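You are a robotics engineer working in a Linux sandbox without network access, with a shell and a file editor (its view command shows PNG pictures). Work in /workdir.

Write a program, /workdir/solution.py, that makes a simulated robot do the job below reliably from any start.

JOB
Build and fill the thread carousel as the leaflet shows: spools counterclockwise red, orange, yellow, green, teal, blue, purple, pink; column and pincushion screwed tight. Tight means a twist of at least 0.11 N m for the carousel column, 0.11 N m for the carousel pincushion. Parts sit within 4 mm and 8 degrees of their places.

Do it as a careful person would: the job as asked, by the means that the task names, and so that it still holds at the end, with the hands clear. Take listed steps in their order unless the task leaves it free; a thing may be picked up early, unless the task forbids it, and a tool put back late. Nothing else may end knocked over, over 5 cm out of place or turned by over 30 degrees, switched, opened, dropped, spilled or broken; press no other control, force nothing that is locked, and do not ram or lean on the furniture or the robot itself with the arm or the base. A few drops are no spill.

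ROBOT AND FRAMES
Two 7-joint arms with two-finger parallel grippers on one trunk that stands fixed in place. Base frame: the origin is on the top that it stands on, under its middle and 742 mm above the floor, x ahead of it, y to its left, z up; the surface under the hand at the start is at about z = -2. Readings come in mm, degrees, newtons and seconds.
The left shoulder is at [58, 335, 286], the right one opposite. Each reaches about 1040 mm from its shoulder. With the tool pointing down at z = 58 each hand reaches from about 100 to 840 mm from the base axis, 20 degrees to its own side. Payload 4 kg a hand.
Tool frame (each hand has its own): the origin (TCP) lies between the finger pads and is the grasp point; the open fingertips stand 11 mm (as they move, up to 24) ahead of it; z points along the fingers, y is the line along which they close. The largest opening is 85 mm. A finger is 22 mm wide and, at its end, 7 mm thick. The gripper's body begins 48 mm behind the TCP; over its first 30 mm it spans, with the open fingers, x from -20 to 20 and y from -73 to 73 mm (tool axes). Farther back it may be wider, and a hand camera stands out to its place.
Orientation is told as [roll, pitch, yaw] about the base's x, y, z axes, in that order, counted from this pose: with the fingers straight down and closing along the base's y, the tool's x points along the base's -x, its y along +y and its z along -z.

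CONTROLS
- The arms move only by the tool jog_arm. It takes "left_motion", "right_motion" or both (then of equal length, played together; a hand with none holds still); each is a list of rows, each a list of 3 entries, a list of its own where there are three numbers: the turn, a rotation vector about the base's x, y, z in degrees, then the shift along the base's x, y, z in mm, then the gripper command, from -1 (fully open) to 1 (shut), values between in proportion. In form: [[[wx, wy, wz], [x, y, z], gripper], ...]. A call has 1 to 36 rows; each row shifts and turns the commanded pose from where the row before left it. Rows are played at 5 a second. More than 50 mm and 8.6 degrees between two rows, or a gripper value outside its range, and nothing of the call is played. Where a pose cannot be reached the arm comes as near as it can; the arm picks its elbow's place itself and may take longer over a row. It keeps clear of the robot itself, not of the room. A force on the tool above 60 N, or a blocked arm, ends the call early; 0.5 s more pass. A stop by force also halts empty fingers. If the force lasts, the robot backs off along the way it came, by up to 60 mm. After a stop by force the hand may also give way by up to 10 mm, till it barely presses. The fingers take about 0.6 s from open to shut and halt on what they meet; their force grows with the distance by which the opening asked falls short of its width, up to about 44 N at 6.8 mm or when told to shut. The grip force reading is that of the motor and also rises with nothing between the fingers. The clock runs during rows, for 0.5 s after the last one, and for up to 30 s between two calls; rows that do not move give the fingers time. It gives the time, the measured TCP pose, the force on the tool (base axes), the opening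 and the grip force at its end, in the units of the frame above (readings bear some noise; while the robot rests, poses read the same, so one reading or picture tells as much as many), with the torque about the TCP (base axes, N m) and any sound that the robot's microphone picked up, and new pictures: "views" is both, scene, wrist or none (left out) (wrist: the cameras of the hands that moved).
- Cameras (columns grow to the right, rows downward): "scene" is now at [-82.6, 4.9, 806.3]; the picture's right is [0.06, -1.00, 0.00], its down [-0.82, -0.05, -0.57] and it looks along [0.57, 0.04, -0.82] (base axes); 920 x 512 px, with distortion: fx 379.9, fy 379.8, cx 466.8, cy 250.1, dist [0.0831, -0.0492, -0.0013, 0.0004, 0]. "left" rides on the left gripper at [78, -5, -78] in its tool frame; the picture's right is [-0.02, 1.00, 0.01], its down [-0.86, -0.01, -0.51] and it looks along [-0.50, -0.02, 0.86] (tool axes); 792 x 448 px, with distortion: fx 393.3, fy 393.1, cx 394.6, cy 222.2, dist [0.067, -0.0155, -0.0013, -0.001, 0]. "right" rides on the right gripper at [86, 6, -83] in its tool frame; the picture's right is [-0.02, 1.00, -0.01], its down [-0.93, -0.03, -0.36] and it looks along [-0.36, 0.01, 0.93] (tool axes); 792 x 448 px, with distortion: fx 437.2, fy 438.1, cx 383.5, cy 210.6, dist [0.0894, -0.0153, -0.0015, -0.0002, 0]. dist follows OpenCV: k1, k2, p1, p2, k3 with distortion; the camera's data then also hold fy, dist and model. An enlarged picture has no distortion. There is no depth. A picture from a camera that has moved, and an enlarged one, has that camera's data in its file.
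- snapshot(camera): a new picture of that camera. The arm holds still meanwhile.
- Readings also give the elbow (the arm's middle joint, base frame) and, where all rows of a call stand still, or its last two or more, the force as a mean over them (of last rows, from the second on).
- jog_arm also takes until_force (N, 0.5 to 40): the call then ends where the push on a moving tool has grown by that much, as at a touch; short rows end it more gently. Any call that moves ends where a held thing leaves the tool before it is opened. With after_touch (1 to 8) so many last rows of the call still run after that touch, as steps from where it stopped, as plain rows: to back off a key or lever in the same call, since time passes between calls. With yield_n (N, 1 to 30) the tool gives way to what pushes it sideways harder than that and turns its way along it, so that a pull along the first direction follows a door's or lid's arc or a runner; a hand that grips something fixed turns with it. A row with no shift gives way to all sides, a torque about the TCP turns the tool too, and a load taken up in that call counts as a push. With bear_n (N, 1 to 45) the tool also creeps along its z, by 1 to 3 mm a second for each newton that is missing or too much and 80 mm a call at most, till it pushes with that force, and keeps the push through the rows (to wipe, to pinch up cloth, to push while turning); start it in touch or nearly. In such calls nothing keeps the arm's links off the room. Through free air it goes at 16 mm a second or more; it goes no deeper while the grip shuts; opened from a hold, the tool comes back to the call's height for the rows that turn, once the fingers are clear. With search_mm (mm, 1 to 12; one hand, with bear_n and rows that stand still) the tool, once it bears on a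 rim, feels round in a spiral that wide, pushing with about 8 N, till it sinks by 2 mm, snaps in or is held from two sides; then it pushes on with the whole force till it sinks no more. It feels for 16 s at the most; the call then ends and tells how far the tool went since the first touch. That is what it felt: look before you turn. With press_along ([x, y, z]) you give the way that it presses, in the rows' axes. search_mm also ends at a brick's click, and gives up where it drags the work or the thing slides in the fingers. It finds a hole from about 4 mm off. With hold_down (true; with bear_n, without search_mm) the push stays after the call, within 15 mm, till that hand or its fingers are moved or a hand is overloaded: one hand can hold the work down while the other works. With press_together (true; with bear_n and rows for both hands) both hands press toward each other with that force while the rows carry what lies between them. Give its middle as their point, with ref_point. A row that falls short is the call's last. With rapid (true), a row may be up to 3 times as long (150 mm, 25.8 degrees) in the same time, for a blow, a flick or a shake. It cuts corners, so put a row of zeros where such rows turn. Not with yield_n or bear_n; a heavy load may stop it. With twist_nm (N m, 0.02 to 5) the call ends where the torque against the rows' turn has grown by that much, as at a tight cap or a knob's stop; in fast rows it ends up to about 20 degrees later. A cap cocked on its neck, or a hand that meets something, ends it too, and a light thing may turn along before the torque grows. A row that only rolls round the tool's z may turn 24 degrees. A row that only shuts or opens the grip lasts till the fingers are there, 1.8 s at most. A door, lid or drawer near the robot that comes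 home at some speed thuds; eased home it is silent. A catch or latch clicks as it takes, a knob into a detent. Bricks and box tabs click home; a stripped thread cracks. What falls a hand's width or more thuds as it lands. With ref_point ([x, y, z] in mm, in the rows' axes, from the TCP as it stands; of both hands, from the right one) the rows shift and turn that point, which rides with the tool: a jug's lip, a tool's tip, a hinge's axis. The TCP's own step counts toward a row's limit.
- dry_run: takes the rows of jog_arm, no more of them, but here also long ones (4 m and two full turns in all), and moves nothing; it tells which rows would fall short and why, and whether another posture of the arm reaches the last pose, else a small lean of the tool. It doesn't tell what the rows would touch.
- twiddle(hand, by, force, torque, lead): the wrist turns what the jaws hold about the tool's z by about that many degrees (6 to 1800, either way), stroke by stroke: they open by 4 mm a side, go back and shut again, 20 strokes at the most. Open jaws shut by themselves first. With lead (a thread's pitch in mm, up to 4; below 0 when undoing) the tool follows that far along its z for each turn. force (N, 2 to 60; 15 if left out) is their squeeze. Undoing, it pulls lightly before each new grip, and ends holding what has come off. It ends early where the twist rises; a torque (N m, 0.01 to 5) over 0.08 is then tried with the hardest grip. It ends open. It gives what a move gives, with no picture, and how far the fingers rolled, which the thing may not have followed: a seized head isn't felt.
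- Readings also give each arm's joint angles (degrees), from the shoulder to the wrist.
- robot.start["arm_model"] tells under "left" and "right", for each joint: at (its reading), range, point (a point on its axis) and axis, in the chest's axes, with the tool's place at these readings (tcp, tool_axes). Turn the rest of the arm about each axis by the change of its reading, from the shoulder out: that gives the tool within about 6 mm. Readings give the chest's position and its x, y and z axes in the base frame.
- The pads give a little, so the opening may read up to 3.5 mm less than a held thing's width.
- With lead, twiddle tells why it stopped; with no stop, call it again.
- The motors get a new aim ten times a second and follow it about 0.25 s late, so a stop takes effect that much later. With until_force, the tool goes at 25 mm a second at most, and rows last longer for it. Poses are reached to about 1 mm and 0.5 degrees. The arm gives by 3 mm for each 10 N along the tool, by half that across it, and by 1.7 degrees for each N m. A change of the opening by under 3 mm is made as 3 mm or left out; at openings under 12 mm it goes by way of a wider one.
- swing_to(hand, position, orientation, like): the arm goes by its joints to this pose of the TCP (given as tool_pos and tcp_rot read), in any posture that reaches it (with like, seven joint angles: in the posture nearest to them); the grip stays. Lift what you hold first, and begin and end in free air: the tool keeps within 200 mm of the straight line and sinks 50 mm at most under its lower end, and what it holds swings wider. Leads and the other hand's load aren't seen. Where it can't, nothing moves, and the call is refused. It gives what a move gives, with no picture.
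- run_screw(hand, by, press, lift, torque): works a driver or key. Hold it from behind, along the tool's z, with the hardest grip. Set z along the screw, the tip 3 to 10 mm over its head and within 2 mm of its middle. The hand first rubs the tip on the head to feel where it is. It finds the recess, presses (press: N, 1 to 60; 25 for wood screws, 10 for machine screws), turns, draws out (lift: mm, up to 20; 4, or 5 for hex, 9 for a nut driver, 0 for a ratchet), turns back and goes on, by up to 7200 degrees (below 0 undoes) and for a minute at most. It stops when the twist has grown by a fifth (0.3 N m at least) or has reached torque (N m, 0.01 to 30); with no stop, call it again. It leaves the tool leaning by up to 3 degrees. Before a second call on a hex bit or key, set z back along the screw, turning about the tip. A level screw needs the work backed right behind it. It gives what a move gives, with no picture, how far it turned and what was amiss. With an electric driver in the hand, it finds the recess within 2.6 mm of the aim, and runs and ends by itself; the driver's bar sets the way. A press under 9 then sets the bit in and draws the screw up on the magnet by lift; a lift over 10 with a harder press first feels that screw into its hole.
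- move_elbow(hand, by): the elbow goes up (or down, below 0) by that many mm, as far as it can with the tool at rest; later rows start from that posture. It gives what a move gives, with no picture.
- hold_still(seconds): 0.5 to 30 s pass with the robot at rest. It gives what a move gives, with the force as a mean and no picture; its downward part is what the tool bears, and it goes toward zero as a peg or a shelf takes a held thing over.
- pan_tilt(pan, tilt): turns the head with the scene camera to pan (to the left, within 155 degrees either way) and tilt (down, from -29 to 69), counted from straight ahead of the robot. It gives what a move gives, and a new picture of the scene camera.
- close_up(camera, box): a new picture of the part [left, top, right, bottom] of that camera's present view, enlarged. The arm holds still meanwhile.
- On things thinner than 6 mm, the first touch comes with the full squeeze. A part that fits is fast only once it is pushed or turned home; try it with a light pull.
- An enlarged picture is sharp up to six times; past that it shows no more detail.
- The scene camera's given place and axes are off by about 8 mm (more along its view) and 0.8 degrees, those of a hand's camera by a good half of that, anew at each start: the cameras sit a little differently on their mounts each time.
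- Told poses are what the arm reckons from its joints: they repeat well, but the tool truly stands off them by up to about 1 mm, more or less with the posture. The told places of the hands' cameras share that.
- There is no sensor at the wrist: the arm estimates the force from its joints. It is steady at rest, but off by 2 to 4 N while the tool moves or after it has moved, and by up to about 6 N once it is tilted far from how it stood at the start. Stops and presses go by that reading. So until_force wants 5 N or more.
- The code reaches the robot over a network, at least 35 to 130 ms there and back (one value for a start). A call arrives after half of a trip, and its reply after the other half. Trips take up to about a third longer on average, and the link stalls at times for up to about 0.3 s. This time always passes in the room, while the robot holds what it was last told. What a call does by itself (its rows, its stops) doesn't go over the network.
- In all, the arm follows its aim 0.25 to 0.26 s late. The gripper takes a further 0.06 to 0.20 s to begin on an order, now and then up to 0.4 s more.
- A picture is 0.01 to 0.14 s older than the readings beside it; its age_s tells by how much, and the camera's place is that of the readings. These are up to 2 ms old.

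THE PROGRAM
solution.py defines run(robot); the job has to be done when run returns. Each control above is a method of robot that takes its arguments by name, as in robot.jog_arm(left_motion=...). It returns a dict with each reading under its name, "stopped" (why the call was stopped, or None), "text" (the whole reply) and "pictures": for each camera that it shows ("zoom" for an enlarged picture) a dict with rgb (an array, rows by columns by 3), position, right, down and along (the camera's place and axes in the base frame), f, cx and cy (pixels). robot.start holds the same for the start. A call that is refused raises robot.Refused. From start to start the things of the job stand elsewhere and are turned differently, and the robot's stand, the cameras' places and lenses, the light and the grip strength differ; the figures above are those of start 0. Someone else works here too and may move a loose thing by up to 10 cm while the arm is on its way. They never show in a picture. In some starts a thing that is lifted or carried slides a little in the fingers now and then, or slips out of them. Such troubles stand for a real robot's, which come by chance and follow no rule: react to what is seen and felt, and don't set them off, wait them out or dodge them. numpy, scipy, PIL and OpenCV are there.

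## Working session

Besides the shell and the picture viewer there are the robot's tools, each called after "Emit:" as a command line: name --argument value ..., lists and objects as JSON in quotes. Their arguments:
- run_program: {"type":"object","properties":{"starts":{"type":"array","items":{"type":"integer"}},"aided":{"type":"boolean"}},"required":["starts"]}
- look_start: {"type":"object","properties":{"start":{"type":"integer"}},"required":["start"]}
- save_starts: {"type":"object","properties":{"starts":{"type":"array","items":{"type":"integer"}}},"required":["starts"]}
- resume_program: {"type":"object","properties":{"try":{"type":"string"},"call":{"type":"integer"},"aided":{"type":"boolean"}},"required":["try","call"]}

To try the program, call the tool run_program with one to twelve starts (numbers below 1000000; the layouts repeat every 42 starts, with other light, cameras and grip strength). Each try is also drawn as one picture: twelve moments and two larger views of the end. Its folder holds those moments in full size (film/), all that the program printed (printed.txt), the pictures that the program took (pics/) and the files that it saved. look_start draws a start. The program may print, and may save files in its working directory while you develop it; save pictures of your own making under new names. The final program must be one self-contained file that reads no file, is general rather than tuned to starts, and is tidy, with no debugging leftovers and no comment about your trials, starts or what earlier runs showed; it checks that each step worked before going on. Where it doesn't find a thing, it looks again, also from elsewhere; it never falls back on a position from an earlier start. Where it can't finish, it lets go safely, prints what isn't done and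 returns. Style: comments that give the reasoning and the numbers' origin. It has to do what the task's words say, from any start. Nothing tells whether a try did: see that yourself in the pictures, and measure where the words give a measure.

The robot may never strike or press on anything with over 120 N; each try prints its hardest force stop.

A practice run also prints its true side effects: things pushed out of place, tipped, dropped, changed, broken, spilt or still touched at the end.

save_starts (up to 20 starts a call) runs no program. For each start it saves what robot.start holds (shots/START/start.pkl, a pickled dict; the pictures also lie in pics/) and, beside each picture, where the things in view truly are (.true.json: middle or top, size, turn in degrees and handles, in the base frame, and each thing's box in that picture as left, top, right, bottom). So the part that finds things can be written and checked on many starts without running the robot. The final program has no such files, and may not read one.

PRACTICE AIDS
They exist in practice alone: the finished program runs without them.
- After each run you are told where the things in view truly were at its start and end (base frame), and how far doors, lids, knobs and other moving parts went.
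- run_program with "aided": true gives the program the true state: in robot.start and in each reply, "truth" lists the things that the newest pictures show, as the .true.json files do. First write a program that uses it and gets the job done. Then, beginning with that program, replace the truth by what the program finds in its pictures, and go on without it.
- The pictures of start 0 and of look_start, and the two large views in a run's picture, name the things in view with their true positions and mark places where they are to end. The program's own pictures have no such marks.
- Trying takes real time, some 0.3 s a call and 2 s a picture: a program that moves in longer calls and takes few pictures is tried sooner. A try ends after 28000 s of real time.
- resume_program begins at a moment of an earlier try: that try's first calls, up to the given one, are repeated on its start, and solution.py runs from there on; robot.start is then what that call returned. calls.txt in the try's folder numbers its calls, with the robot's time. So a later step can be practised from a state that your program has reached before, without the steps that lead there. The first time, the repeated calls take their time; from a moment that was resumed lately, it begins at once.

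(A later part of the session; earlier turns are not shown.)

Emit:
run_program --starts '[6,0,1,3,11,17]' --aided true

```text
start 6: the program ran to its end; ended at 664 s after 388 calls; force stops 0; side effects: none; picture: runs/019_start6/film.png
truly, at the start (base frame, mm): carousel base middle [446.0, -5.0, 42.0], turned -79.0 degrees; bearing ring middle [652.0, -308.0, 11.0], turned 154.0 degrees; large turntable middle [447.0, -322.0, 25.0], turned 81.0 degrees; carousel spool middle [598.0, 129.0, 27.0], turned 90.0 degrees; carousel spool middle [512.0, 135.0, 27.0], turned 142.0 degrees; carousel spool middle [604.0, 322.0, 27.0], turned 73.0 degrees; carousel spool middle [462.0, 159.0, 27.0], turned -176.0 degrees; carousel spool middle [626.0, 34.0, 27.0], turned -60.0 degrees; carousel spool middle [575.0, 185.0, 27.0], turned -161.0 degrees; carousel spool middle [506.0, 189.0, 27.0], turned -135.0 degrees; carousel spool middle [547.0, 283.0, 27.0], turned 112.0 degrees; small turntable middle [383.0, 299.0, 19.0], turned 38.0 degrees; carousel bobbin middle [440.0, 98.0, 11.0], turned 155.0 degrees; carousel thimble middle [612.0, -40.0, 16.0], turned 3.0 degrees; carousel bobbin middle [490.0, -180.0, 11.0], turned 144.0 degrees; carousel thimble middle [465.0, 360.0, 16.0], turned 173.0 degrees
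truly, at the end (base frame, mm): carousel base middle [446.0, -5.0, 42.0], turned -79.0 degrees; large turntable middle [446.0, -5.0, 57.0], turned 120.0 degrees; carousel spool middle [506.0, 29.0, 68.0], turned 80.0 degrees; carousel spool middle [464.0, 61.0, 68.0], turned 127.0 degrees; carousel spool middle [413.0, 54.0, 68.0], turned 44.0 degrees; carousel spool middle [380.0, 13.0, 68.0], turned -169.0 degrees; carousel spool middle [387.0, -38.0, 68.0], turned -81.0 degrees; carousel spool middle [429.0, -70.0, 68.0], turned 169.0 degrees; carousel spool middle [481.0, -64.0, 68.0], turned -124.0 degrees; carousel spool middle [512.0, -22.0, 68.0], turned 31.0 degrees; small turntable middle [383.0, 299.0, 19.0], turned 38.0 degrees; carousel bobbin middle [385.0, -169.0, 11.0], turned 143.0 degrees; carousel thimble middle [612.0, -40.0, 16.0], turned 3.0 degrees; carousel bobbin middle [490.0, -180.0, 11.0], turned 144.0 degrees; carousel thimble middle [465.0, 360.0, 16.0], turned 173.0 degrees; carousel bobbin middle [452.0, -156.0, 11.0], turned 82.0 degrees
[294] TROUBLE the fingers met something on the way to the column
[326] TROUBLE the fingers met something on the way to the column
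[357] TROUBLE the fingers met something on the way to the column
[388] TROUBLE the fingers met something on the way to the column
[388] <run_path>.Trouble: the fingers met something on the way to the column

start 0: the program ran to its end; ended at 1058 s after 543 calls; force stops 0; side effects: none; picture: runs/019_start0/film.png
truly, at the start (base frame, mm): carousel base middle [407.0, -19.0, 46.0], turned 122.0 degrees; bearing ring middle [630.0, -262.0, 11.0], turned -20.0 degrees; large turntable middle [444.0, -276.0, 28.0], turned -177.0 degrees; carousel spool middle [597.0, 48.0, 30.0], turned 64.0 degrees; carousel spool middle [560.0, 210.0, 30.0], turned -107.0 degrees; carousel spool middle [438.0, 265.0, 30.0], turned 94.0 degrees; carousel spool middle [347.0, 265.0, 30.0], turned -146.0 degrees; carousel spool middle [585.0, 371.0, 30.0], turned -50.0 degrees; carousel spool middle [631.0, 324.0, 13.0], turned -93.0 degrees; carousel spool middle [310.0, 160.0, 30.0], turned -163.0 degrees; carousel spool middle [536.0, 276.0, 30.0], turned 98.0 degrees; small turntable middle [386.0, 362.0, 22.0], turned 81.0 degrees; carousel bobbin middle [595.0, -217.0, 14.0], turned -145.0 degrees; carousel thimble middle [584.0, -4.0, 19.0], turned -95.0 degrees; carousel bobbin middle [366.0, -167.0, 14.0], turned 46.0 degrees; carousel thimble middle [613.0, 98.0, 9.0], turned 166.0 degrees
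truly, at the end (base frame, mm): carousel base middle [407.0, -19.0, 46.0], turned 122.0 degrees; large turntable middle [407.0, -19.0, 60.0], turned -143.0 degrees; carousel spool middle [417.0, 48.0, 71.0], turned 56.0 degrees; carousel spool middle [366.0, 36.0, 71.0], turned -116.0 degrees; carousel spool middle [340.0, -9.0, 71.0], turned 24.0 degrees; carousel spool middle [352.0, -60.0, 71.0], turned 174.0 degrees; carousel spool middle [397.0, -86.0, 71.0], turned -101.0 degrees; carousel spool middle [448.0, -74.0, 71.0], turned -79.0 degrees; carousel spool middle [474.0, -29.0, 71.0], turned 166.0 degrees; carousel spool middle [461.0, 21.0, 71.0], turned 69.0 degrees; small turntable middle [386.0, 362.0, 22.0], turned 81.0 degrees; carousel bobbin middle [595.0, -217.0, 14.0], turned -145.0 degrees; carousel thimble middle [584.0, -4.0, 19.0], turned -95.0 degrees; carousel bobbin middle [366.0, -167.0, 14.0], turned 46.0 degrees; carousel thimble middle [613.0, 98.0, 9.0], turned 166.0 degrees; carousel bobbin middle [451.0, 116.0, 14.0], turned 69.0 degrees
[254] TROUBLE the fingers met something on the way to the blue spool
[287] TROUBLE the fingers met something on the way to the blue spool
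[340] TROUBLE the fingers met something on the way to the purple spool
[373] TROUBLE the fingers met something on the way to the purple spool
[427] TROUBLE the fingers met something on the way to the pink spool
[460] TROUBLE the fingers met something on the way to the pink spool
[537] TROUBLE the right hand did not get to [ 400. -500.  300.]
[539] TROUBLE the right hand did not get to [ 400. -500.  300.]
[541] TROUBLE the right hand did not get to [ 400. -500.  300.]
[543] TROUBLE the right hand did not get to [ 400. -500.  300.]
[543] <run_path>.Trouble: the right hand did not get to [ 400. -500.  300.]

start 1: the program ran to its end; ended at 1568 s after 753 calls; force stops 0; side effects: none; picture: runs/019_start1/film.png
truly, at the start (base frame, mm): carousel base middle [424.0, 61.0, 41.0], turned -92.0 degrees; bearing ring middle [592.0, -242.0, 10.0], turned 63.0 degrees; large turntable middle [415.0, -172.0, 24.0], turned 41.0 degrees; carousel spool middle [651.0, 398.0, 26.0], turned -1.0 degrees; carousel spool middle [588.0, 329.0, 26.0], turned -155.0 degrees; carousel spool middle [513.0, 516.0, 9.0], turned -5.0 degrees; carousel spool middle [522.0, 193.0, 26.0], turned -85.0 degrees; carousel spool middle [633.0, 215.0, 26.0], turned -43.0 degrees; carousel spool middle [634.0, 120.0, 26.0], turned 150.0 degrees; carousel spool middle [474.0, 375.0, 26.0], turned 26.0 degrees; carousel spool middle [668.0, 37.0, 9.0], turned -106.0 degrees; small turntable middle [385.0, 409.0, 18.0], turned -176.0 degrees; carousel bobbin middle [353.0, -32.0, 10.0], turned 178.0 degrees; carousel thimble middle [646.0, 254.0, 15.0], turned 166.0 degrees; carousel bobbin middle [608.0, -60.0, 10.0], turned 110.0 degrees; carousel thimble middle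 [373.0, 213.0, 15.0], turned 143.0 degrees
truly, at the end (base frame, mm): carousel base middle [425.0, 63.0, 41.0], turned -104.0 degrees; large turntable middle [425.0, 63.0, 56.0], turned 50.0 degrees; carousel spool middle [469.0, 114.0, 67.0], turned -40.0 degrees; carousel spool middle [419.0, 131.0, 67.0], turned -179.0 degrees; carousel spool middle [373.0, 106.0, 67.0], turned -19.0 degrees; carousel spool middle [358.0, 56.0, 67.0], turned -137.0 degrees; carousel spool middle [382.0, 10.0, 67.0], turned -83.0 degrees; carousel spool middle [431.0, -5.0, 67.0], turned 120.0 degrees; carousel spool middle [478.0, 19.0, 67.0], turned 5.0 degrees; carousel spool middle [493.0, 69.0, 67.0], turned 113.0 degrees; small turntable middle [425.0, 62.0, 131.0], turned 119.0 degrees; carousel bobbin middle [403.0, 24.0, 131.0], turned 144.0 degrees; carousel thimble middle [447.0, 24.0, 136.0], turned 114.0 degrees; carousel bobbin middle [469.0, 62.0, 131.0], turned 107.0 degrees; carousel thimble middle [447.0, 100.0, 136.0], turned 140.0 degrees; carousel bobbin middle [404.0, 100.0, 131.0], turned 147.0 degrees
[357] TROUBLE the fingers met something on the way to the column
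[389] TROUBLE the fingers met something on the way to the column
[456] TROUBLE the fingers met something on the way to the small turntable
[495] TROUBLE the fingers met something on the way to the small turntable
[521] TROUBLE the left hand did not get to [418.  41. 223.]
[753] DONE

start 3: the program ran to its end; ended at 717 s after 420 calls; force stops 0; side effects: none; picture: runs/019_start3/film.png
truly, at the start (base frame, mm): carousel base middle [502.0, 80.0, 44.0], turned -99.0 degrees; bearing ring middle [660.0, -192.0, 10.0], turned -117.0 degrees; large turntable middle [440.0, -182.0, 27.0], turned 49.0 degrees; carousel spool middle [512.0, 298.0, 29.0], turned -4.0 degrees; carousel spool middle [594.0, 412.0, 29.0], turned -49.0 degrees; carousel spool middle [572.0, 222.0, 29.0], turned -115.0 degrees; carousel spool middle [505.0, 457.0, 29.0], turned -141.0 degrees; carousel spool middle [356.0, 253.0, 29.0], turned 2.0 degrees; carousel spool middle [568.0, 355.0, 29.0], turned 170.0 degrees; carousel spool middle [578.0, 454.0, 29.0], turned 130.0 degrees; carousel spool middle [440.0, 324.0, 29.0], turned -56.0 degrees; small turntable middle [400.0, 422.0, 21.0], turned 18.0 degrees; carousel bobbin middle [344.0, -11.0, 8.0], turned 38.0 degrees; carousel thimble middle [430.0, 206.0, 18.0], turned -112.0 degrees; carousel bobbin middle [548.0, -85.0, 13.0], turned -153.0 degrees; carousel thimble middle [383.0, 306.0, 18.0], turned 3.0 degrees
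truly, at the end (base frame, mm): carousel base middle [502.0, 80.0, 44.0], turned -99.0 degrees; large turntable middle [502.0, 80.0, 59.0], turned 76.0 degrees; carousel spool middle [560.0, 115.0, 70.0], turned -23.0 degrees; carousel spool middle [518.0, 146.0, 70.0], turned -118.0 degrees; carousel spool middle [467.0, 138.0, 70.0], turned -123.0 degrees; carousel spool middle [436.0, 96.0, 70.0], turned 127.0 degrees; carousel spool middle [444.0, 45.0, 70.0], turned -27.0 degrees; carousel spool middle [486.0, 14.0, 70.0], turned 130.0 degrees; carousel spool middle [538.0, 22.0, 70.0], turned 69.0 degrees; carousel spool middle [568.0, 64.0, 70.0], turned -135.0 degrees; small turntable middle [400.0, 422.0, 21.0], turned 18.0 degrees; carousel bobbin middle [344.0, -11.0, 8.0], turned 37.0 degrees; carousel thimble middle [430.0, 206.0, 18.0], turned -112.0 degrees; carousel bobbin middle [548.0, -85.0, 13.0], turned -153.0 degrees; carousel thimble middle [383.0, 306.0, 18.0], turned 3.0 degrees; carousel bobbin middle [568.0, -258.0, 13.0], turned 137.0 degrees
[251] TROUBLE the purple spool slipped out of the fingers
[326] TROUBLE the fingers met something on the way to the column
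[358] TROUBLE the fingers met something on the way to the column
[389] TROUBLE the fingers met something on the way to the column
[420] TROUBLE the fingers met something on the way to the column
[420] <run_path>.Trouble: the fingers met something on the way to the column

start 11: the program ran to its end; ended at 892 s after 476 calls; force stops 0; side effects: none; picture: runs/019_start11/film.png
truly, at the start (base frame, mm): carousel base middle [506.0, 36.0, 39.0], turned 105.0 degrees; bearing ring middle [661.0, -266.0, 7.0], turned -78.0 degrees; large turntable middle [481.0, -205.0, 21.0], turned 66.0 degrees; carousel spool middle [383.0, 138.0, 23.0], turned -88.0 degrees; carousel spool middle [645.0, 219.0, 23.0], turned 73.0 degrees; carousel spool middle [655.0, 262.0, 23.0], turned -162.0 degrees; carousel spool middle [665.0, 76.0, 23.0], turned 137.0 degrees; carousel spool middle [567.0, 156.0, 23.0], turned -74.0 degrees; carousel spool middle [519.0, 416.0, 23.0], turned -39.0 degrees; carousel spool middle [531.0, 330.0, 23.0], turned 54.0 degrees; carousel spool middle [609.0, 256.0, 23.0], turned -59.0 degrees; small turntable middle [388.0, 331.0, 15.0], turned -7.0 degrees; carousel bobbin middle [475.0, -87.0, 7.0], turned 24.0 degrees; carousel thimble middle [376.0, 196.0, 12.0], turned 93.0 degrees; carousel bobbin middle [659.0, -67.0, 7.0], turned -160.0 degrees; carousel thimble middle [605.0, 326.0, 12.0], turned -178.0 degrees
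truly, at the end (base frame, mm): carousel base middle [507.0, 36.0, 39.0], turned 105.0 degrees; large turntable middle [507.0, 36.0, 53.0], turned 87.0 degrees; carousel spool middle [557.0, 82.0, 64.0], turned -116.0 degrees; carousel spool middle [510.0, 103.0, 64.0], turned 74.0 degrees; carousel spool middle [461.0, 86.0, 64.0], turned -169.0 degrees; carousel spool middle [439.0, 38.0, 64.0], turned 89.0 degrees; carousel spool middle [456.0, -10.0, 64.0], turned -131.0 degrees; carousel spool middle [503.0, -32.0, 64.0], turned -87.0 degrees; carousel spool middle [553.0, -15.0, 64.0], turned 53.0 degrees; carousel spool middle [574.0, 33.0, 64.0], turned -118.0 degrees; small turntable middle [506.0, 36.0, 128.0], turned -39.0 degrees; carousel bobbin middle [475.0, -87.0, 7.0], turned 24.0 degrees; carousel thimble middle [376.0, 196.0, 12.0], turned 93.0 degrees; carousel bobbin middle [465.0, 20.0, 128.0], turned -139.0 degrees; carousel thimble middle [605.0, 326.0, 12.0], turned -178.0 degrees; carousel bobbin middle [513.0, 79.0, 128.0], turned 15.0 degrees
[399] TROUBLE there is no room to take the bobbin
[426] TROUBLE there is no room to take the bobbin
[451] TROUBLE there is no room to take the bobbin
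[476] TROUBLE there is no room to take the bobbin
[476] <run_path>.Trouble: there is no room to take the bobbin

start 17: the program ran to its end; ended at 473 s after 290 calls; force stops 0; side effects: none; picture: runs/019_start17/film.png
truly, at the start (base frame, mm): carousel base middle [628.0, 32.0, 47.0], turned -167.0 degrees; bearing ring middle [634.0, -341.0, 15.0], turned -60.0 degrees; large turntable middle [470.0, -218.0, 29.0], turned -83.0 degrees; carousel spool middle [418.0, 190.0, 31.0], turned 4.0 degrees; carousel spool middle [420.0, 257.0, 31.0], turned -133.0 degrees; carousel spool middle [643.0, 216.0, 31.0], turned -12.0 degrees; carousel spool middle [600.0, 398.0, 31.0], turned -32.0 degrees; carousel spool middle [649.0, 399.0, 31.0], turned -122.0 degrees; carousel spool middle [616.0, 321.0, 31.0], turned 113.0 degrees; carousel spool middle [415.0, 125.0, 31.0], turned 53.0 degrees; carousel spool middle [621.0, 157.0, 31.0], turned -48.0 degrees; small turntable middle [429.0, 375.0, 23.0], turned 177.0 degrees; carousel bobbin middle [584.0, -347.0, 15.0], turned -21.0 degrees; carousel thimble middle [481.0, -102.0, 20.0], turned 98.0 degrees; carousel bobbin middle [401.0, -120.0, 15.0], turned 64.0 degrees; carousel thimble middle [644.0, -241.0, 20.0], turned -62.0 degrees
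truly, at the end (base frame, mm): carousel base middle [628.0, 32.0, 47.0], turned -167.0 degrees; bearing ring middle [628.0, 33.0, 35.0], turned -20.0 degrees; large turntable middle [628.0, 32.0, 61.0], turned -60.0 degrees; carousel spool middle [516.0, 92.0, 31.0], turned -43.0 degrees; carousel spool middle [420.0, 257.0, 31.0], turned -133.0 degrees; carousel spool middle [643.0, 216.0, 31.0], turned -12.0 degrees; carousel spool middle [600.0, 398.0, 31.0], turned -32.0 degrees; carousel spool middle [649.0, 399.0, 31.0], turned -122.0 degrees; carousel spool middle [616.0, 321.0, 31.0], turned 113.0 degrees; carousel spool middle [415.0, 125.0, 31.0], turned 53.0 degrees; carousel spool middle [621.0, 157.0, 31.0], turned -48.0 degrees; small turntable middle [429.0, 375.0, 23.0], turned 177.0 degrees; carousel bobbin middle [584.0, -347.0, 15.0], turned -21.0 degrees; carousel thimble middle [481.0, -102.0, 20.0], turned 98.0 degrees; carousel bobbin middle [401.0, -120.0, 15.0], turned 64.0 degrees; carousel thimble middle [644.0, -241.0, 20.0], turned -62.0 degrees
[199] TROUBLE the fingers met something on the way to the red spool
[228] TROUBLE the red spool is not where it was
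[259] TROUBLE the fingers met something on the way to the red spool
[290] TROUBLE the fingers met something on the way to the red spool
[290] <run_path>.Trouble: the fingers met something on the way to the red spool
```

```bash
cd /workdir; awk 'NR%4==1' mon.log | head -12; for d in runs/019*; do echo == $d; grep -E "survey|TROUBLE|JAM|SEARCH|put down|twi|DONE|Error| ! " $d/log.txt | cut -c1-220; done
```

```text
bash: line 209: setsid: command not found
== runs/019_start0
[59 107s] survey 20 / 20 blue spool [632. 323.  13.] t90 e1.8; bearing ring [ 630. -262.   11.] t24 e1.5; collar [ 637. -365.   11.] t30 e1.1; bobbin [ 595. -217.   15.] t0 e0.9 margin (np.float64(-0.04), 'purple')
[70 151s] put down bearing ring at [ 584.8 -298.4    9. ] tilt 0 tool [ 0.1  0.1 -1. ]
[226 392s] put down blue spool at [530.2 192.6  24.5] tilt 90 tool [-0.  0. -1.]
[241 417s] put down blue spool at [549.6 181.1  11.7] tilt 10 tool [ 0.2  0.7 -0.6]
[254 448s] TROUBLE the fingers met something on the way to the blue spool
[279 477s] survey 13 / 13 collar [ 637. -365.   11.] t30 e1.1; bobbin [ 595. -217.   15.] t0 e0.9 margin (np.float64(-0.05), 'purple')
[287 506s] TROUBLE the fingers met something on the way to the blue spool
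[311 533s] survey 13 / 13 collar [ 637. -365.   11.] t30 e1.1; bobbin [ 595. -217.   15.] t0 e0.9 margin (np.float64(-0.04), 'purple')
[340 595s] TROUBLE the fingers met something on the way to the purple spool
[364 622s] survey 12 / 12 collar [ 637. -365.   11.] t30 e1.0; bobbin [ 594. -216.   15.] t0 e1.0 margin (np.float64(-0.04), 'purple')
[373 653s] TROUBLE the fingers met something on the way to the purple spool
[397 682s] survey 12 / 12 collar [ 637. -365.   11.] t30 e1.1; bobbin [ 595. -217.   15.] t0 e0.9 margin (np.float64(-0.04), 'purple')
[427 748s] TROUBLE the fingers met something on the way to the pink spool
[452 776s] survey 11 / 11 collar [ 637. -365.   11.] t30 e1.1; bobbin [ 594. -217.   15.] t0 e0.9 margin (np.float64(8.99), 'pink')
[460 803s] TROUBLE the fingers met something on the way to the pink spool
[484 831s] survey 11 / 11 collar [ 637. -365.   11.] t30 e1.1; bobbin [ 594. -217.   15.] t0 e0.9 margin (np.float64(8.99), 'pink')
[522 904s]    ! jog_arm the right tool went since the first touch: [-1.3, -1.1, -6.6] stopped in row 3 (right hand): it sank and bears again, or is held from two sides; the commanded pose is now the measured one
[523 905s] SEARCH column [-1.4 -1.2  5.7]
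[524 969s]    twiddle 930.0 None at [406.5 -18.8 135.2]
[525 1035s]    ! twiddle stopped: the twist at the wrist rose to the torque asked for
[525 1035s]    twiddle 1610.0 the twist at the wrist rose to the torque asked for at [406.  -19.2 133.9]
[529 1039s]    twist 0.41
[533 1044s]    twist 0.46
[537 1053s]    ! jog_arm right hand out of reach, approached as far as the arm can: row 20 (row 20: joint 6, 7 at its end (1 is at the shoulder); short by 6.0 mm and 3.0 degre
[537 1053s] TROUBLE the right hand did not get to [ 400. -500.  300.]
[538 1054s]    ! jog_arm right hand out of reach, approached as far as the arm can: row 3 (row 3: joint 6, 7 at its end (1 is at the shoulder); short by 8.0 mm and 0.0 degrees
[539 1055s]    ! jog_arm right hand out of reach, approached as far as the arm can: row 1 (row 1: joint 6, 7 at its end (1 is at the shoulder); short by 4.0 mm and 3.0 degrees
[539 1055s] TROUBLE the right hand did not get to [ 400. -500.  300.]
[540 1056s]    ! jog_arm right hand out of reach, approached as far as the arm can: row 3 (row 3: joint 6, 7 at its end (1 is at the shoulder); short by 8.0 mm and 0.0 degrees
[541 1056s]    ! jog_arm right hand out of reach, approached as far as the arm can: row 1 (row 1: joint 6, 7 at its end (1 is at the shoulder); short by 4.0 mm and 3.0 degrees
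[541 1056s] TROUBLE the right hand did not get to [ 400. -500.  300.]
[542 1058s]    ! jog_arm right hand out of reach, approached as far as the arm can: row 3 (row 3: joint 6, 7 at its end (1 is at the shoulder); short by 8.0 mm and 0.0 degrees
[543 1058s]    ! jog_arm right hand out of reach, approached as far as the arm can: row 1 (row 1: joint 6, 7 at its end (1 is at the shoulder); short by 4.0 mm and 3.0 degrees
[543 1058s] TROUBLE the right hand did not get to [ 400. -500.  300.]
    job.get_ready();job.build();job.park();log('DONE',level=0)
== runs/019_start1
[58 110s] survey 20 / 20 pink spool [669.  36.   9.] t89 e1.3; yellow spool [514. 516.   9.] t90 e1.2; bobbin [355. -32.   9.] t0 e1.0; bobbin [609. -61.   9.] t0 e0.9 margin (np.float64(0.08), 'yellow')
[88 193s] put down bobbin at [ 564.6 -120.7    3.7] tilt 0 tool [ 0. -0. -1.]
[101 215s] put down bobbin at [ 580.4 -268.9    3.7] tilt 0 tool [ 0.  0. -1.]
[163 320s]    ! jog_arm stopped in row 8 (left hand): the force on the tool changed by as much as was asked; the commanded pose now lies on the row's line, as far along as th
[163 320s] JAM orange spool 28.3
[172 328s]    ! jog_arm stopped in row 8 (left hand): the force on the tool changed by as much as was asked; the commanded pose now lies on the row's line, as far along as th
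[173 347s]    ! jog_arm the left tool went since the first touch: [-0.3, 1.3, -0.4]
[174 348s] SEARCH orange spool [ 1.4  1.4 -0.4]
[188 371s] put down yellow spool at [551.2 423.3   3.8] tilt 0 tool [-0.2  0.7 -0.7]
[190 381s]    ! jog_arm stopped in row 8 (left hand): the force on the tool changed by as much as was asked; the commanded pose now lies on the row's line, as far along as th
[227 436s]    ! jog_arm stopped in row 9 (left hand): the force on the tool changed by as much as was asked; the commanded pose now lies on the row's line, as far along as th
[227 436s] JAM green spool 27.9
[309 556s] put down pink spool at [580.4  97.9  19.2] tilt 90 tool [ 0.  0. -1.]
[324 587s] put down pink spool at [600.8 113.3   6.4] tilt 10 tool [-0.4 -0.7 -0.6]
[357 654s] TROUBLE the fingers met something on the way to the column
[382 684s] survey 10 / 10 bobbin [609. -60.   9.] t0 e0.9; bobbin [ 565. -120.    9.] t0 e0.9 margin 0
[389 711s] TROUBLE the fingers met something on the way to the column
[413 741s] survey 10 / 10 bobbin [ 565. -120.    9.] t0 e0.8; bobbin [609. -60.   9.] t0 e0.8 margin 0
[430 844s]    twiddle 920.0 None at [425.1  61.9 128.3]
[431 911s]    ! twiddle stopped: the twist at the wrist rose to the torque asked for
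[431 911s]    twiddle 1602.0 the twist at the wrist rose to the torque asked for at [425.4  61.7 126.7]
[435 916s]    twist 0.23
[439 921s]    twist 0.21
[456 957s] TROUBLE the fingers met something on the way to the small turntable
[481 987s] survey 9 / 9 bobbin [ 565. -120.    9.] t0 e0.9; bobbin [609. -60.   9.] t0 e0.8 margin 0
[495 1036s] TROUBLE the fingers met something on the way to the small turntable
[519 1064s] survey 9 / 9 bobbin [ 565. -120.    9.] t0 e0.9; bobbin [609. -60.   9.] t0 e0.8 margin 0
[521 1086s] TROUBLE the left hand did not get to [418.  41. 223.]
[544 1115s] survey 9 / 9 thimble [374. 214.  14.] t0 e1.0; bobbin [ 565. -120.    9.] t0 e0.9; bobbin [609. -60.   9.] t0 e0.6 margin 0
[604 1234s]    ! jog_arm stopped in row 8 (left hand): the force on the tool changed by as much as was asked; the commanded pose now lies on the row's line, as far along as th
[604 1234s] JAM bobbin 13.6
[633 1273s]    ! jog_arm stopped in row 8 (right hand): the force on the tool changed by as much as was asked; the commanded pose now lies on the row's line, as far along as t
[633 1273s] JAM bobbin 12.7
[740 1490s]    twiddle 930.0 None at [425.6  61.  187.2]
[741 1545s]    ! twiddle stopped: the twist at the wrist rose to the torque asked for
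[741 1545s]    twiddle 1431.0 the twist at the wrist rose to the torque asked for at [425.2  61.9 186.1]
[745 1550s]    twist 0.77
[749 1556s]    twist 0.63
[753 1568s] DONE
== runs/019_start11
[59 108s] survey 20 / 20 collar [ 687. -163.    4.] t31 e1.2; bobbin [658. -67.   8.] t0 e1.0 margin (np.float64(0.09), 'orange')
[68 138s] put down column at [471.8 229.1   1.8] tilt 0 tool [ 0. -0. -1.]
[88 174s]    ! jog_arm stopped in row 11 (right hand): the force on the tool changed by as much as was asked; the commanded pose now lies on the row's line, as far along as 
[89 178s]    ! jog_arm the right tool went since the first touch: [-0.5, -0.8, -7.4] stopped in row 3 (right hand): it sank and bears again, or is held from two sides; the commanded pose is now the measured one
[90 179s]    ! jog_arm stopped in row 4 (right hand): the force on the tool changed by as much as was asked; the commanded pose now lies on the row's line, as far along as t
[90 179s] SEARCH bearing ring [-1.7 -2.1 30.7]
[90 179s] JAM bearing ring 30.7
[111 205s] put down bobbin at [ 647.9 -271.4    1.8] tilt 0 tool [ 0.  0. -1.]
[274 463s]    ! jog_arm stopped in row 9 (left hand): the force on the tool changed by as much as was asked; the commanded pose now lies on the row's line, as far along as th
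[274 463s] JAM purple spool 27.5
[322 591s]    twiddle 920.0 None at [506.4  35.1 125.5]
[323 656s]    ! twiddle stopped: the twist at the wrist rose to the torque asked for
[323 656s]    twiddle 1525.0 the twist at the wrist rose to the torque asked for at [506.1  36.  123.6]
[327 661s]    twist 0.30
[331 666s]    twist 0.30
[399 774s] TROUBLE there is no room to take the bobbin
[424 804s] survey 6 / 6 collar [ 688. -163.    3.] t31 e1.2 margin 0
[426 816s] TROUBLE there is no room to take the bobbin
[449 843s] survey 6 / 6 collar [ 688. -163.    3.] t30 e1.2 margin 0
[451 853s] TROUBLE there is no room to take the bobbin
[474 880s] survey 6 / 6 collar [ 687. -163.    3.] t30 e1.2 margin 0
[476 892s] TROUBLE there is no room to take the bobbin
    job.get_ready();job.build();job.park();log('DONE',level=0)
== runs/019_start17
[58 106s] survey 20 / 20 bobbin [ 584. -346.   16.] t0 e1.0 margin (np.float64(0.03), 'orange')
[110 202s] put down red spool at [451.1  38.4  10.1] tilt 0 tool [-0.  0. -1.]
[123 220s] put down red spool at [451.1  38.4  10.1] tilt 0 tool [ 0.  0. -1.]
[136 236s] put down red spool at [451.1  38.4  10.1] tilt 0 tool [-0.  0. -1.]
[149 251s] put down red spool at [451.1  38.4  10.1] tilt 0 tool [-0.  0. -1.]
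[162 267s] put down red spool at [451.1  38.4  10.1] tilt 0 tool [ 0. -0. -1.]
[175 284s] put down red spool at [451.1  38.4  10.1] tilt 0 tool [-0. -0. -1.]
[188 300s] put down red spool at [451.1  38.4  10.1] tilt 0 tool [-0.  0. -1.]
[199 314s] TROUBLE the fingers met something on the way to the red spool
[223 343s] survey 18 / 18 bobbin [ 584. -346.   16.] t0 e1.0 margin (np.float64(0.04), 'orange')
[228 363s] TROUBLE the red spool is not where it was
[252 392s] survey 18 / 18 bobbin [ 584. -346.   16.] t0 e1.0 margin (np.float64(0.04), 'orange')
[259 418s] TROUBLE the fingers met something on the way to the red spool
[283 448s] survey 18 / 18 bobbin [ 584. -346.   16.] t0 e1.0 margin (np.float64(0.03), 'orange')
[290 473s] TROUBLE the fingers met something on the way to the red spool
    job.get_ready();job.build();job.park();log('DONE',level=0)
== runs/019_start3
[58 109s] survey 20 / 20 bearing ring [ 661. -193.    9.] t27 e1.4; bobbin [549. -86.  12.] t0 e1.0; bobbin [345. -12.   8.] t43 e0.8 margin (np.float64(0.04), 'orange')
[69 145s] put down bearing ring at [ 565.8 -253.8    6.3] tilt 0 tool [ 0.1  0.3 -0.9]
[101 195s] put down bobbin at [ 569.1 -259.6    6.3] tilt 0 tool [-0.  0. -1.]
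[251 430s]    ! jog_arm heard: thud stopped in row 8 (left hand): the held thing left the tool; the commanded pose is now the measured one
[251 430s] TROUBLE the purple spool slipped out of the fingers
[279 470s] survey 12 / 12 bobbin [ 569. -259.   12.] t0 e0.9; bobbin [345. -12.   8.] t42 e0.7 margin (np.float64(0.25), 'pink')
[326 560s] TROUBLE the fingers met something on the way to the column
[351 591s] survey 10 / 10 bobbin [ 569. -259.   12.] t0 e0.9; bobbin [345. -12.   8.] t41 e0.7 margin 0
[358 613s] TROUBLE the fingers met something on the way to the column
[382 643s] survey 10 / 10 bobbin [ 569. -259.   12.] t0 e0.9; bobbin [345. -12.   8.] t41 e0.7 margin 0
[389 666s] TROUBLE the fingers met something on the way to the column
[413 696s] survey 10 / 10 bobbin [ 570. -259.   12.] t0 e0.9; bobbin [345. -12.   8.] t40 e0.7 margin 0
[420 717s] TROUBLE the fingers met something on the way to the column
    job.get_ready();job.build();job.park();log('DONE',level=0)
== runs/019_start6
[60 110s] survey 20 / 20 bobbin [ 491. -180.   11.] t0 e0.8 margin (np.float64(0.07), 'orange')
[69 144s] put down column at [ 590.2 -244.2    4.9] tilt 0 tool [ 0. -0. -1.]
[103 195s] put down bobbin at [ 386.  -169.4    4.9] tilt 0 tool [-0. -0. -1.]
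[294 494s] TROUBLE the fingers met something on the way to the column
[319 524s] survey 10 / 10 bobbin [ 491. -180.   11.] t0 e0.9 margin 0
[326 552s] TROUBLE the fingers met something on the way to the column
[350 581s] survey 10 / 10 bobbin [ 491. -180.   11.] t0 e0.9 margin 0
[357 606s] TROUBLE the fingers met something on the way to the column
[381 635s] survey 10 / 10 bobbin [ 491. -180.   11.] t0 e0.8 margin 0
[388 664s] TROUBLE the fingers met something on the way to the column
    job.get_ready();job.build();job.park();log('DONE',level=0)
```

```bash
cd /workdir && ls && wc -l src/* && cat build.sh && cat ed.py
```

```text
__pycache__
build.sh
data
dev.py
devlib.py
ed.py
mon.log
mon.sh
mont.py
pics
rect.py
runs
sh.py
shots
showtruth.py
solution.py
src
start0
t1.py
t10.py
t11.py
t12.py
t2.py
t3.py
t4.py
t5.py
t6.py
t7.py
t8.py
t9.py
tail_full.py
tail_grip.py
tail_sv.py
tail_x.py
tune.py
    9 src/00_head.py
   87 src/10_geometry.py
  140 src/20_shapes.py
   37 src/22_dims.py
  230 src/30_vision.py
  254 src/40_robot.py
   99 src/50_bench.py
  184 src/55_find.py
  138 src/60_plan.py
  129 src/70_job.py
  108 src/75_handle.py
  227 src/80_build.py
 1642 total
#!/bin/bash
# build.sh [dev tail]  -> solution.py
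cd /workdir; cat src/[0-9]*.py "$@" > solution.py; python3 -m py_compile solution.py && wc -l solution.py
def rep(f,*pairs):
    import glob
    p=glob.glob(f'/workdir/src/{f}*.py')[0];s=open(p).read()
    for a,b in zip(pairs[::2],pairs[1::2]):
        assert s.count(a)==1,(f,s.count(a),a)
        s=s.replace(a,b)
    open(p,'w').write(s)
def between(f,a,b,new):
    import glob
    p=glob.glob(f'/workdir/src/{f}*.py')[0];s=open(p).read()
    i=s.index(a);j=s.index(b,i+1) if b else len(s)
    open(p,'w').write(s[:i]+new+s[j:])
```

```bash
cd /workdir && cat src/00_head.py src/10_geometry.py src/20_shapes.py src/22_dims.py
```

```text
"""Builds and fills the thread carousel."""
import itertools

import cv2
import numpy as np
from scipy.optimize import least_squares, linear_sum_assignment
from scipy.spatial.transform import Rotation

def log(*a, level=1): print(*a) #DEV

# ---------------------------------------------------------------- geometry

UP = np.array([0.0, 0.0, 1.0])


def norm(v):
    return np.linalg.norm(v, axis=-1)


def unit(v):
    v = np.asarray(v, float)
    return v / np.maximum(norm(v), 1e-12)[..., None]


def level(degrees):
    """The level direction with this bearing."""
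    a = np.radians(degrees)
    return np.stack([np.cos(a), np.sin(a), np.zeros_like(a)], -1)


def bearing(v):
    return np.degrees(np.arctan2(v[1], v[0]))


def wrap(degrees):
    return (degrees + 180.0) % 360.0 - 180.0


def turn(rotvec):
    """The rotation matrix of a rotation vector in degrees."""
    return cv2.Rodrigues(np.radians(np.asarray(rotvec, float)))[0]


def rotvec_of(matrix):
    return Rotation.from_matrix(matrix).as_rotvec(degrees=True)


def angle(a, b):
    return np.degrees(np.arccos(np.clip(unit(a) @ unit(b), -1.0, 1.0)))


def swing(a, b):
    """The rotation vector of the least turn that takes direction a to b."""
    axis = np.cross(a, b)
    if norm(axis) < 1e-9:
        axis = np.cross(a, [0.6, 0.8, 0.0])
    return unit(axis) * angle(a, b)


class Pose:
    """A frame: its origin p, and its axes as the columns of R."""

    def __init__(self, p=(0.0, 0.0, 0.0), R=np.eye(3)):
        self.p = np.array(p, float)
        self.R = R

    def __matmul__(self, other):
        return Pose(self.out(other.p), self.R @ other.R)

    def inverse(self):
        return Pose(-self.p @ self.R, self.R.T)

    def out(self, points):
        return np.asarray(points) @ self.R.T + self.p

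    def into(self, points):
        return (np.asarray(points) - self.p) @ self.R

    def shifted(self, by):
        return Pose(self.p + by, self.R)

    def turned(self, rotvec, about):
        R = turn(rotvec)
        return Pose(about + R @ (self.p - about), R @ self.R)

    def spun(self, degrees):
        return Pose(self.p, self.R @ turn(UP * degrees))

    @property
    def axis(self):
        return self.R[:, 2]

    @property
    def tilt(self):
        return angle(self.axis, UP)


# ---------------------------------------------------------------- the parts

class Shape:
    """A part made of turned bodies, in its own frame (z up its axis, 0 at its foot).

    A profile lists (radius, height) from the foot's inside, outwards, up and in again.
    A third number weighs how plainly that rim shows as a line (1 if left out).
    `pegs` are further bodies, each as (x, y, profile).
    """

    def __init__(self, name, profile, pegs=(), period=0, reversible=False):
        self.name, self.profile, self.pegs = name, profile, list(pegs)
        self.period, self.reversible = period, reversible
        rims, walls = [], []
        for x, y, points in [(0.0, 0.0, profile), *pegs]:
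            rz = np.array([p[:2] for p in points], float)
            normals = unit(np.diff(rz, axis=0)[:, ::-1] * [1, -1])
            below, above = np.vstack([normals[:1], normals]), np.vstack([normals, normals[-1:]])
            rims += [(x, y, *p[:2], (*p, 1.0)[2], *a, *b) for p, a, b in zip(points, below, above)]
            walls += [(x, y, *a, *b) for a, b in zip(rz, np.roll(rz, -1, 0))]
        self.rims, self.walls = np.array(rims), np.array(walls)
        self.radius, self.height = self.rims[:, 2].max(), self.rims[:, 3].max()
        self.middle = UP * self.height / 2
        self.reach = np.hypot(self.radius, self.height / 2)
        self.skin = self._skin(3.0 if self.radius < 30 else 5.0)

    def carrying(self, loads):
        """This shape together with others, each given with the place of its foot."""
        bodies = [(x, y, [(r, height + z, *weight) for r, height, *weight in shape.profile])
                  for shape, (x, y, z) in loads]
        return Shape(self.name, self.profile, self.pegs + bodies, self.period)

    def _skin(self, step):
        """Points all over the surface, for clearances."""
        points = []
        for x, y, r0, z0, r1, z1 in self.walls:
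            count = int(np.ceil(np.hypot(r1 - r0, z1 - z0) / step))
            for share in np.arange(count) / max(count, 1):
                r, z = r0 + share * (r1 - r0), z0 + share * (z1 - z0)
                around = np.linspace(0, 360, int(2 * np.pi * r / step) + 3, endpoint=False)
                points.append(level(around) * r + [x, y, z])
        return np.vstack(points)

    def hides(self, points, eye):
        """Which of the points (own frame) this shape hides from the eye: rays against cones."""
        x, y, r0, z0, r1, z1 = self.walls.T
        ray = eye - points
        px, py, pz = points[:, :1] - x, points[:, 1:2] - y, points[:, 2:]
        dz = np.where(np.abs(ray[:, 2:]) < 1e-3, 1e-3, ray[:, 2:])
        # At the share s of a wall's length, the ray is at the wall's height for t = t0 + s t1.
        t0, t1 = (z0 - pz) / dz, (z1 - z0) / dz
        ax, ay, bx, by = px + t0 * ray[:, :1], py + t0 * ray[:, 1:2], t1 * ray[:, :1], t1 * ray[:, 1:2]
        a = bx * bx + by * by - (r1 - r0) ** 2
        b = ax * bx + ay * by - r0 * (r1 - r0)
        square = b * b - a * (ax * ax + ay * ay - r0 * r0)
        root, a = np.sqrt(np.maximum(square, 0)), np.where(np.abs(a) < 1e-9, 1e-9, a)
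        hidden = False
        for s in ((-b + root) / a, (-b - root) / a):
            t = t0 + s * t1
            hidden = hidden | (square > 0) & (s >= 0) & (s <= 1) & (t > 0) & (t < 1)
        return hidden.any(1)

    def outline(self, eye, step):
        """The lines seen from the eye (own frame), as points, tangents and weights."""
        rims = self.rims[self.rims[:, 2] > 0]
        counts = np.maximum(6, 2 * np.pi * rims[:, 2] / step).astype(int)
        x, y, r, z, weight, ar, az, br, bz = np.repeat(rims, counts, 0).T
        out = level(np.concatenate([np.arange(n) * 360.0 / n for n in counts]))
        points = [out * r[:, None] + np.c_[x, y, z]]
        tangents = [out[:, [1, 0, 2]] * [-1, 1, 0]]
        below, above = out * ar[:, None] + UP * az[:, None], out * br[:, None] + UP * bz[:, None]
        normals = [unit(below + above)]
        # Even a smooth rim shows where the surface turns away from the eye.
        fold = (below * (eye - points[0])).sum(1) * (above * (eye - points[0])).sum(1) < 0
        weights = [np.maximum(weight, 0.6 * fold)]
        # A wall shows as the two lines along which the sight grazes it.
        x, y, r0, z0, r1, z1 = self.walls[self.walls[:, 5] - self.walls[:, 3] > 1.5].T
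        slope = (r1 - r0) / (z1 - z0)
        cosine = (r0 + slope * (eye[2] - z0)) / (np.hypot(eye[0] - x, eye[1] - y) + 1e-9)
        counts = np.where(np.abs(cosine) < 0.9, np.round((z1 - z0) * norm(unit(eye)[:2]) / step), 0)
        i = np.repeat(np.arange(len(x)), counts.astype(int))
        rise = (np.arange(len(i)) - np.searchsorted(i, i) + 0.5) / counts[i] * (z1 - z0)[i]
        for side in (-1, 1):
            out = level(np.degrees(np.arctan2(eye[1] - y, eye[0] - x)[i] + side * np.arccos(cosine[i])))
            points.append(out * (r0[i] + slope[i] * rise)[:, None] + np.c_[x[i], y[i], z0[i] + rise])
            tangents.append(unit(out * slope[i, None] + UP))
            normals.append(out)
            weights.append(np.ones(len(i)))
        points, tangents, normals, weights = map(np.concatenate, (points, tangents, normals, weights))
        seen = weights > 0
        seen[seen] = ~self.hides((points + 0.05 * normals)[seen], eye)
        return points[seen], tangents[seen], weights[seen]

    def lowest(self, R):
        """The height of the lowest point over the origin, when turned by R."""
        x, y, r, z = self.rims[:, :4].T
        return np.min(np.c_[x, y, z] @ R[2] - r * np.hypot(R[2, 0], R[2, 1]))


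class Wire:
    """A thing known by its straight edges, given as chains of corners."""

    period = 360

    def __init__(self, name, *chains):
        self.name = name
        self.edges = np.array([pair for chain in chains for pair in zip(chain, chain[1:])], float)
        self.middle = self.edges.mean((0, 1))
        self.reach = norm(self.edges - self.middle).max()
        self.skin = self.outline(None, 3.0)[0]

    def outline(self, eye, step):
        lines = [np.linspace(a, b, int(norm(b - a) / step) + 2) for a, b in self.edges]
        tangents = np.concatenate([unit(np.gradient(line, axis=0)) for line in lines])
        return np.concatenate(lines), tangents, np.ones(len(tangents))


class Slab(Wire):
    """A level rectangle with a border. It hides what stands low behind it."""

    def __init__(self, name, half, border):
        signs = np.array([(1, 1), (-1, 1), (-1, -1), (1, -1), (1, 1)])
        super().__init__(name, *(np.c_[signs * (half - inset), np.zeros(5)] for inset in (0, border)))
        self.half, self.radius, self.height = half, self.reach, 0.0

    def hides(self, points, eye):
        crossing = points + (eye - points) * points[:, 2:] / (points[:, 2:] - eye[2])
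        return (points[:, 2] < -2) & (np.abs(crossing[:, :2]) < self.half).all(1)


def circle_of(profile, radius, bearings):
    return [(*(level(b) * radius)[:2], profile) for b in bearings]


def stud(top):
    """The end of a 10 mm spindle: 12 mm of M8 thread, both steps chamfered."""
    return [(5, top - 13, 0.5), (4, top - 12, 0.5), (3.9, top - 1.2, 0.5), (3, top), (0, top)]


# Sizes in mm, measured on the parts with calibrated hand cameras.
BORE = 5.3
BASE = Shape("base", [(0, 0), (70, 0, 0.3), (70, 10), (66, 14, 0), (58, 15), (54, 20), (5, 20, 0.3), *stud(75)])
RING = Shape("bearing ring", [(BORE, 0, 0.5), (16, 0, 0.5), (17, 1), (17, 11), (16, 12, 0.5), (BORE, 12)],
             reversible=True)
LARGE = Shape("large turntable",
              [(BORE, 0, 0.3), (89, 0, 0), (90, 1, 0.4), (90, 7), (89, 8, 0.6), (20, 8, 0.2), (18, 10, 0),
               (18, 29), (17, 30, 0.6), (BORE, 30, 2)],
              circle_of([(2.9, 8, 0.4), (2.9, 38.8, 0.7), (1.75, 40, 0.7), (0, 40)], 68, range(0, 360, 45)),
              period=45)
SPOOL = Shape("spool", [(3.3, 0), (4.55, -0.1), (12.4, -0.1), (15, 0, 0.7), (15.5, 1, 0.4), (15.5, 3, 0.7),
                        (14.4, 4.6, 0.5), (14.4, 39.4, 0.5), (15.5, 41, 0.7), (15.5, 43, 0.4), (15, 44, 0.7),
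                        (12.4, 44.1), (4.55, 44.1), (3.3, 44)], reversible=True)
COLUMN = Shape("column", [(4, 0), (12, 0, 0.3), (13, 1, 0.7), (13, 18, 0.1), (11.3, 20, 0), (13, 22, 0.5),
                          (13, 49), (12, 50, 0.7), (5, 50, 0.5), *stud(106)])
SMALL = Shape("small turntable",
              [(BORE, 0, 0.3), (59, 0, 0), (60, 1, 0.4), (60, 7), (59, 8, 0.6), (20, 8, 0.2), (18, 10, 0),
               (18, 27), (17, 28, 0.6), (BORE, 28, 2)],
              circle_of([(2.7, 8, 0.4), (2.7, 24, 0.7), (1.7, 25, 0.7), (0, 25)], 44, (0, 120, 240))
              + circle_of([(6.2, 8, 0.4), (6.2, 22), (4.2, 24, 0.7), (0, 24)], 44, (60, 180, 300)),
              period=120)
BOBBIN = Shape("bobbin", [(3, 0), (10.5, 0), (10.5, 1, 0.5), (9.7, 1, 0.4), (9.7, 11, 0.4), (10.5, 11, 0.5),
                          (10.5, 12), (3, 12)], reversible=True)
THIMBLE = Shape("thimble", [(7, 0), (10.1, 0, 0.7), (10.2, 2.2, 0.7), (9.4, 2.8, 0), (9, 17.1, 0),
                            (7.45, 20.8, 0.7), (0, 22)])
COLLAR = Shape("collar", [(BORE, 0), (10, 0, 0.7), (11, 1), (11, 15), (10, 16, 0.7), (BORE, 16)], reversible=True)
CUSHION = Shape("pincushion", [(4, 0), (21.2, 0, 0.3), (22.2, 1), (22.2, 15, 0.7), (21.2, 16, 0.5), (19, 16, 0),
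                               (23.9, 22.5, 0), (22.4, 29, 0), (16.8, 34, 0), (9, 36.2, 0), (0, 36.2)])


# The mat lies on the table; its grey field has a border of 4 mm.
MAT_HALF, MAT_THICKNESS = np.array([142.0, 378.0]), 10.0
MAT = Slab("mat", MAT_HALF, 4.0)
# The leaflet leans back by 30 degrees on its easel; the origin is under its lower edge.
EASEL_HALF, EASEL_HEIGHT = 212.0, 266.0
EASEL = Wire("easel", [(0, 212, 4), (-152, 212, 266), (-152, -212, 266), (0, -212, 4), (0, 212, 4)],
             [(-80, 212, 3), (-192, 212, 3), (-192, -212, 3), (-80, -212, 3)])
```

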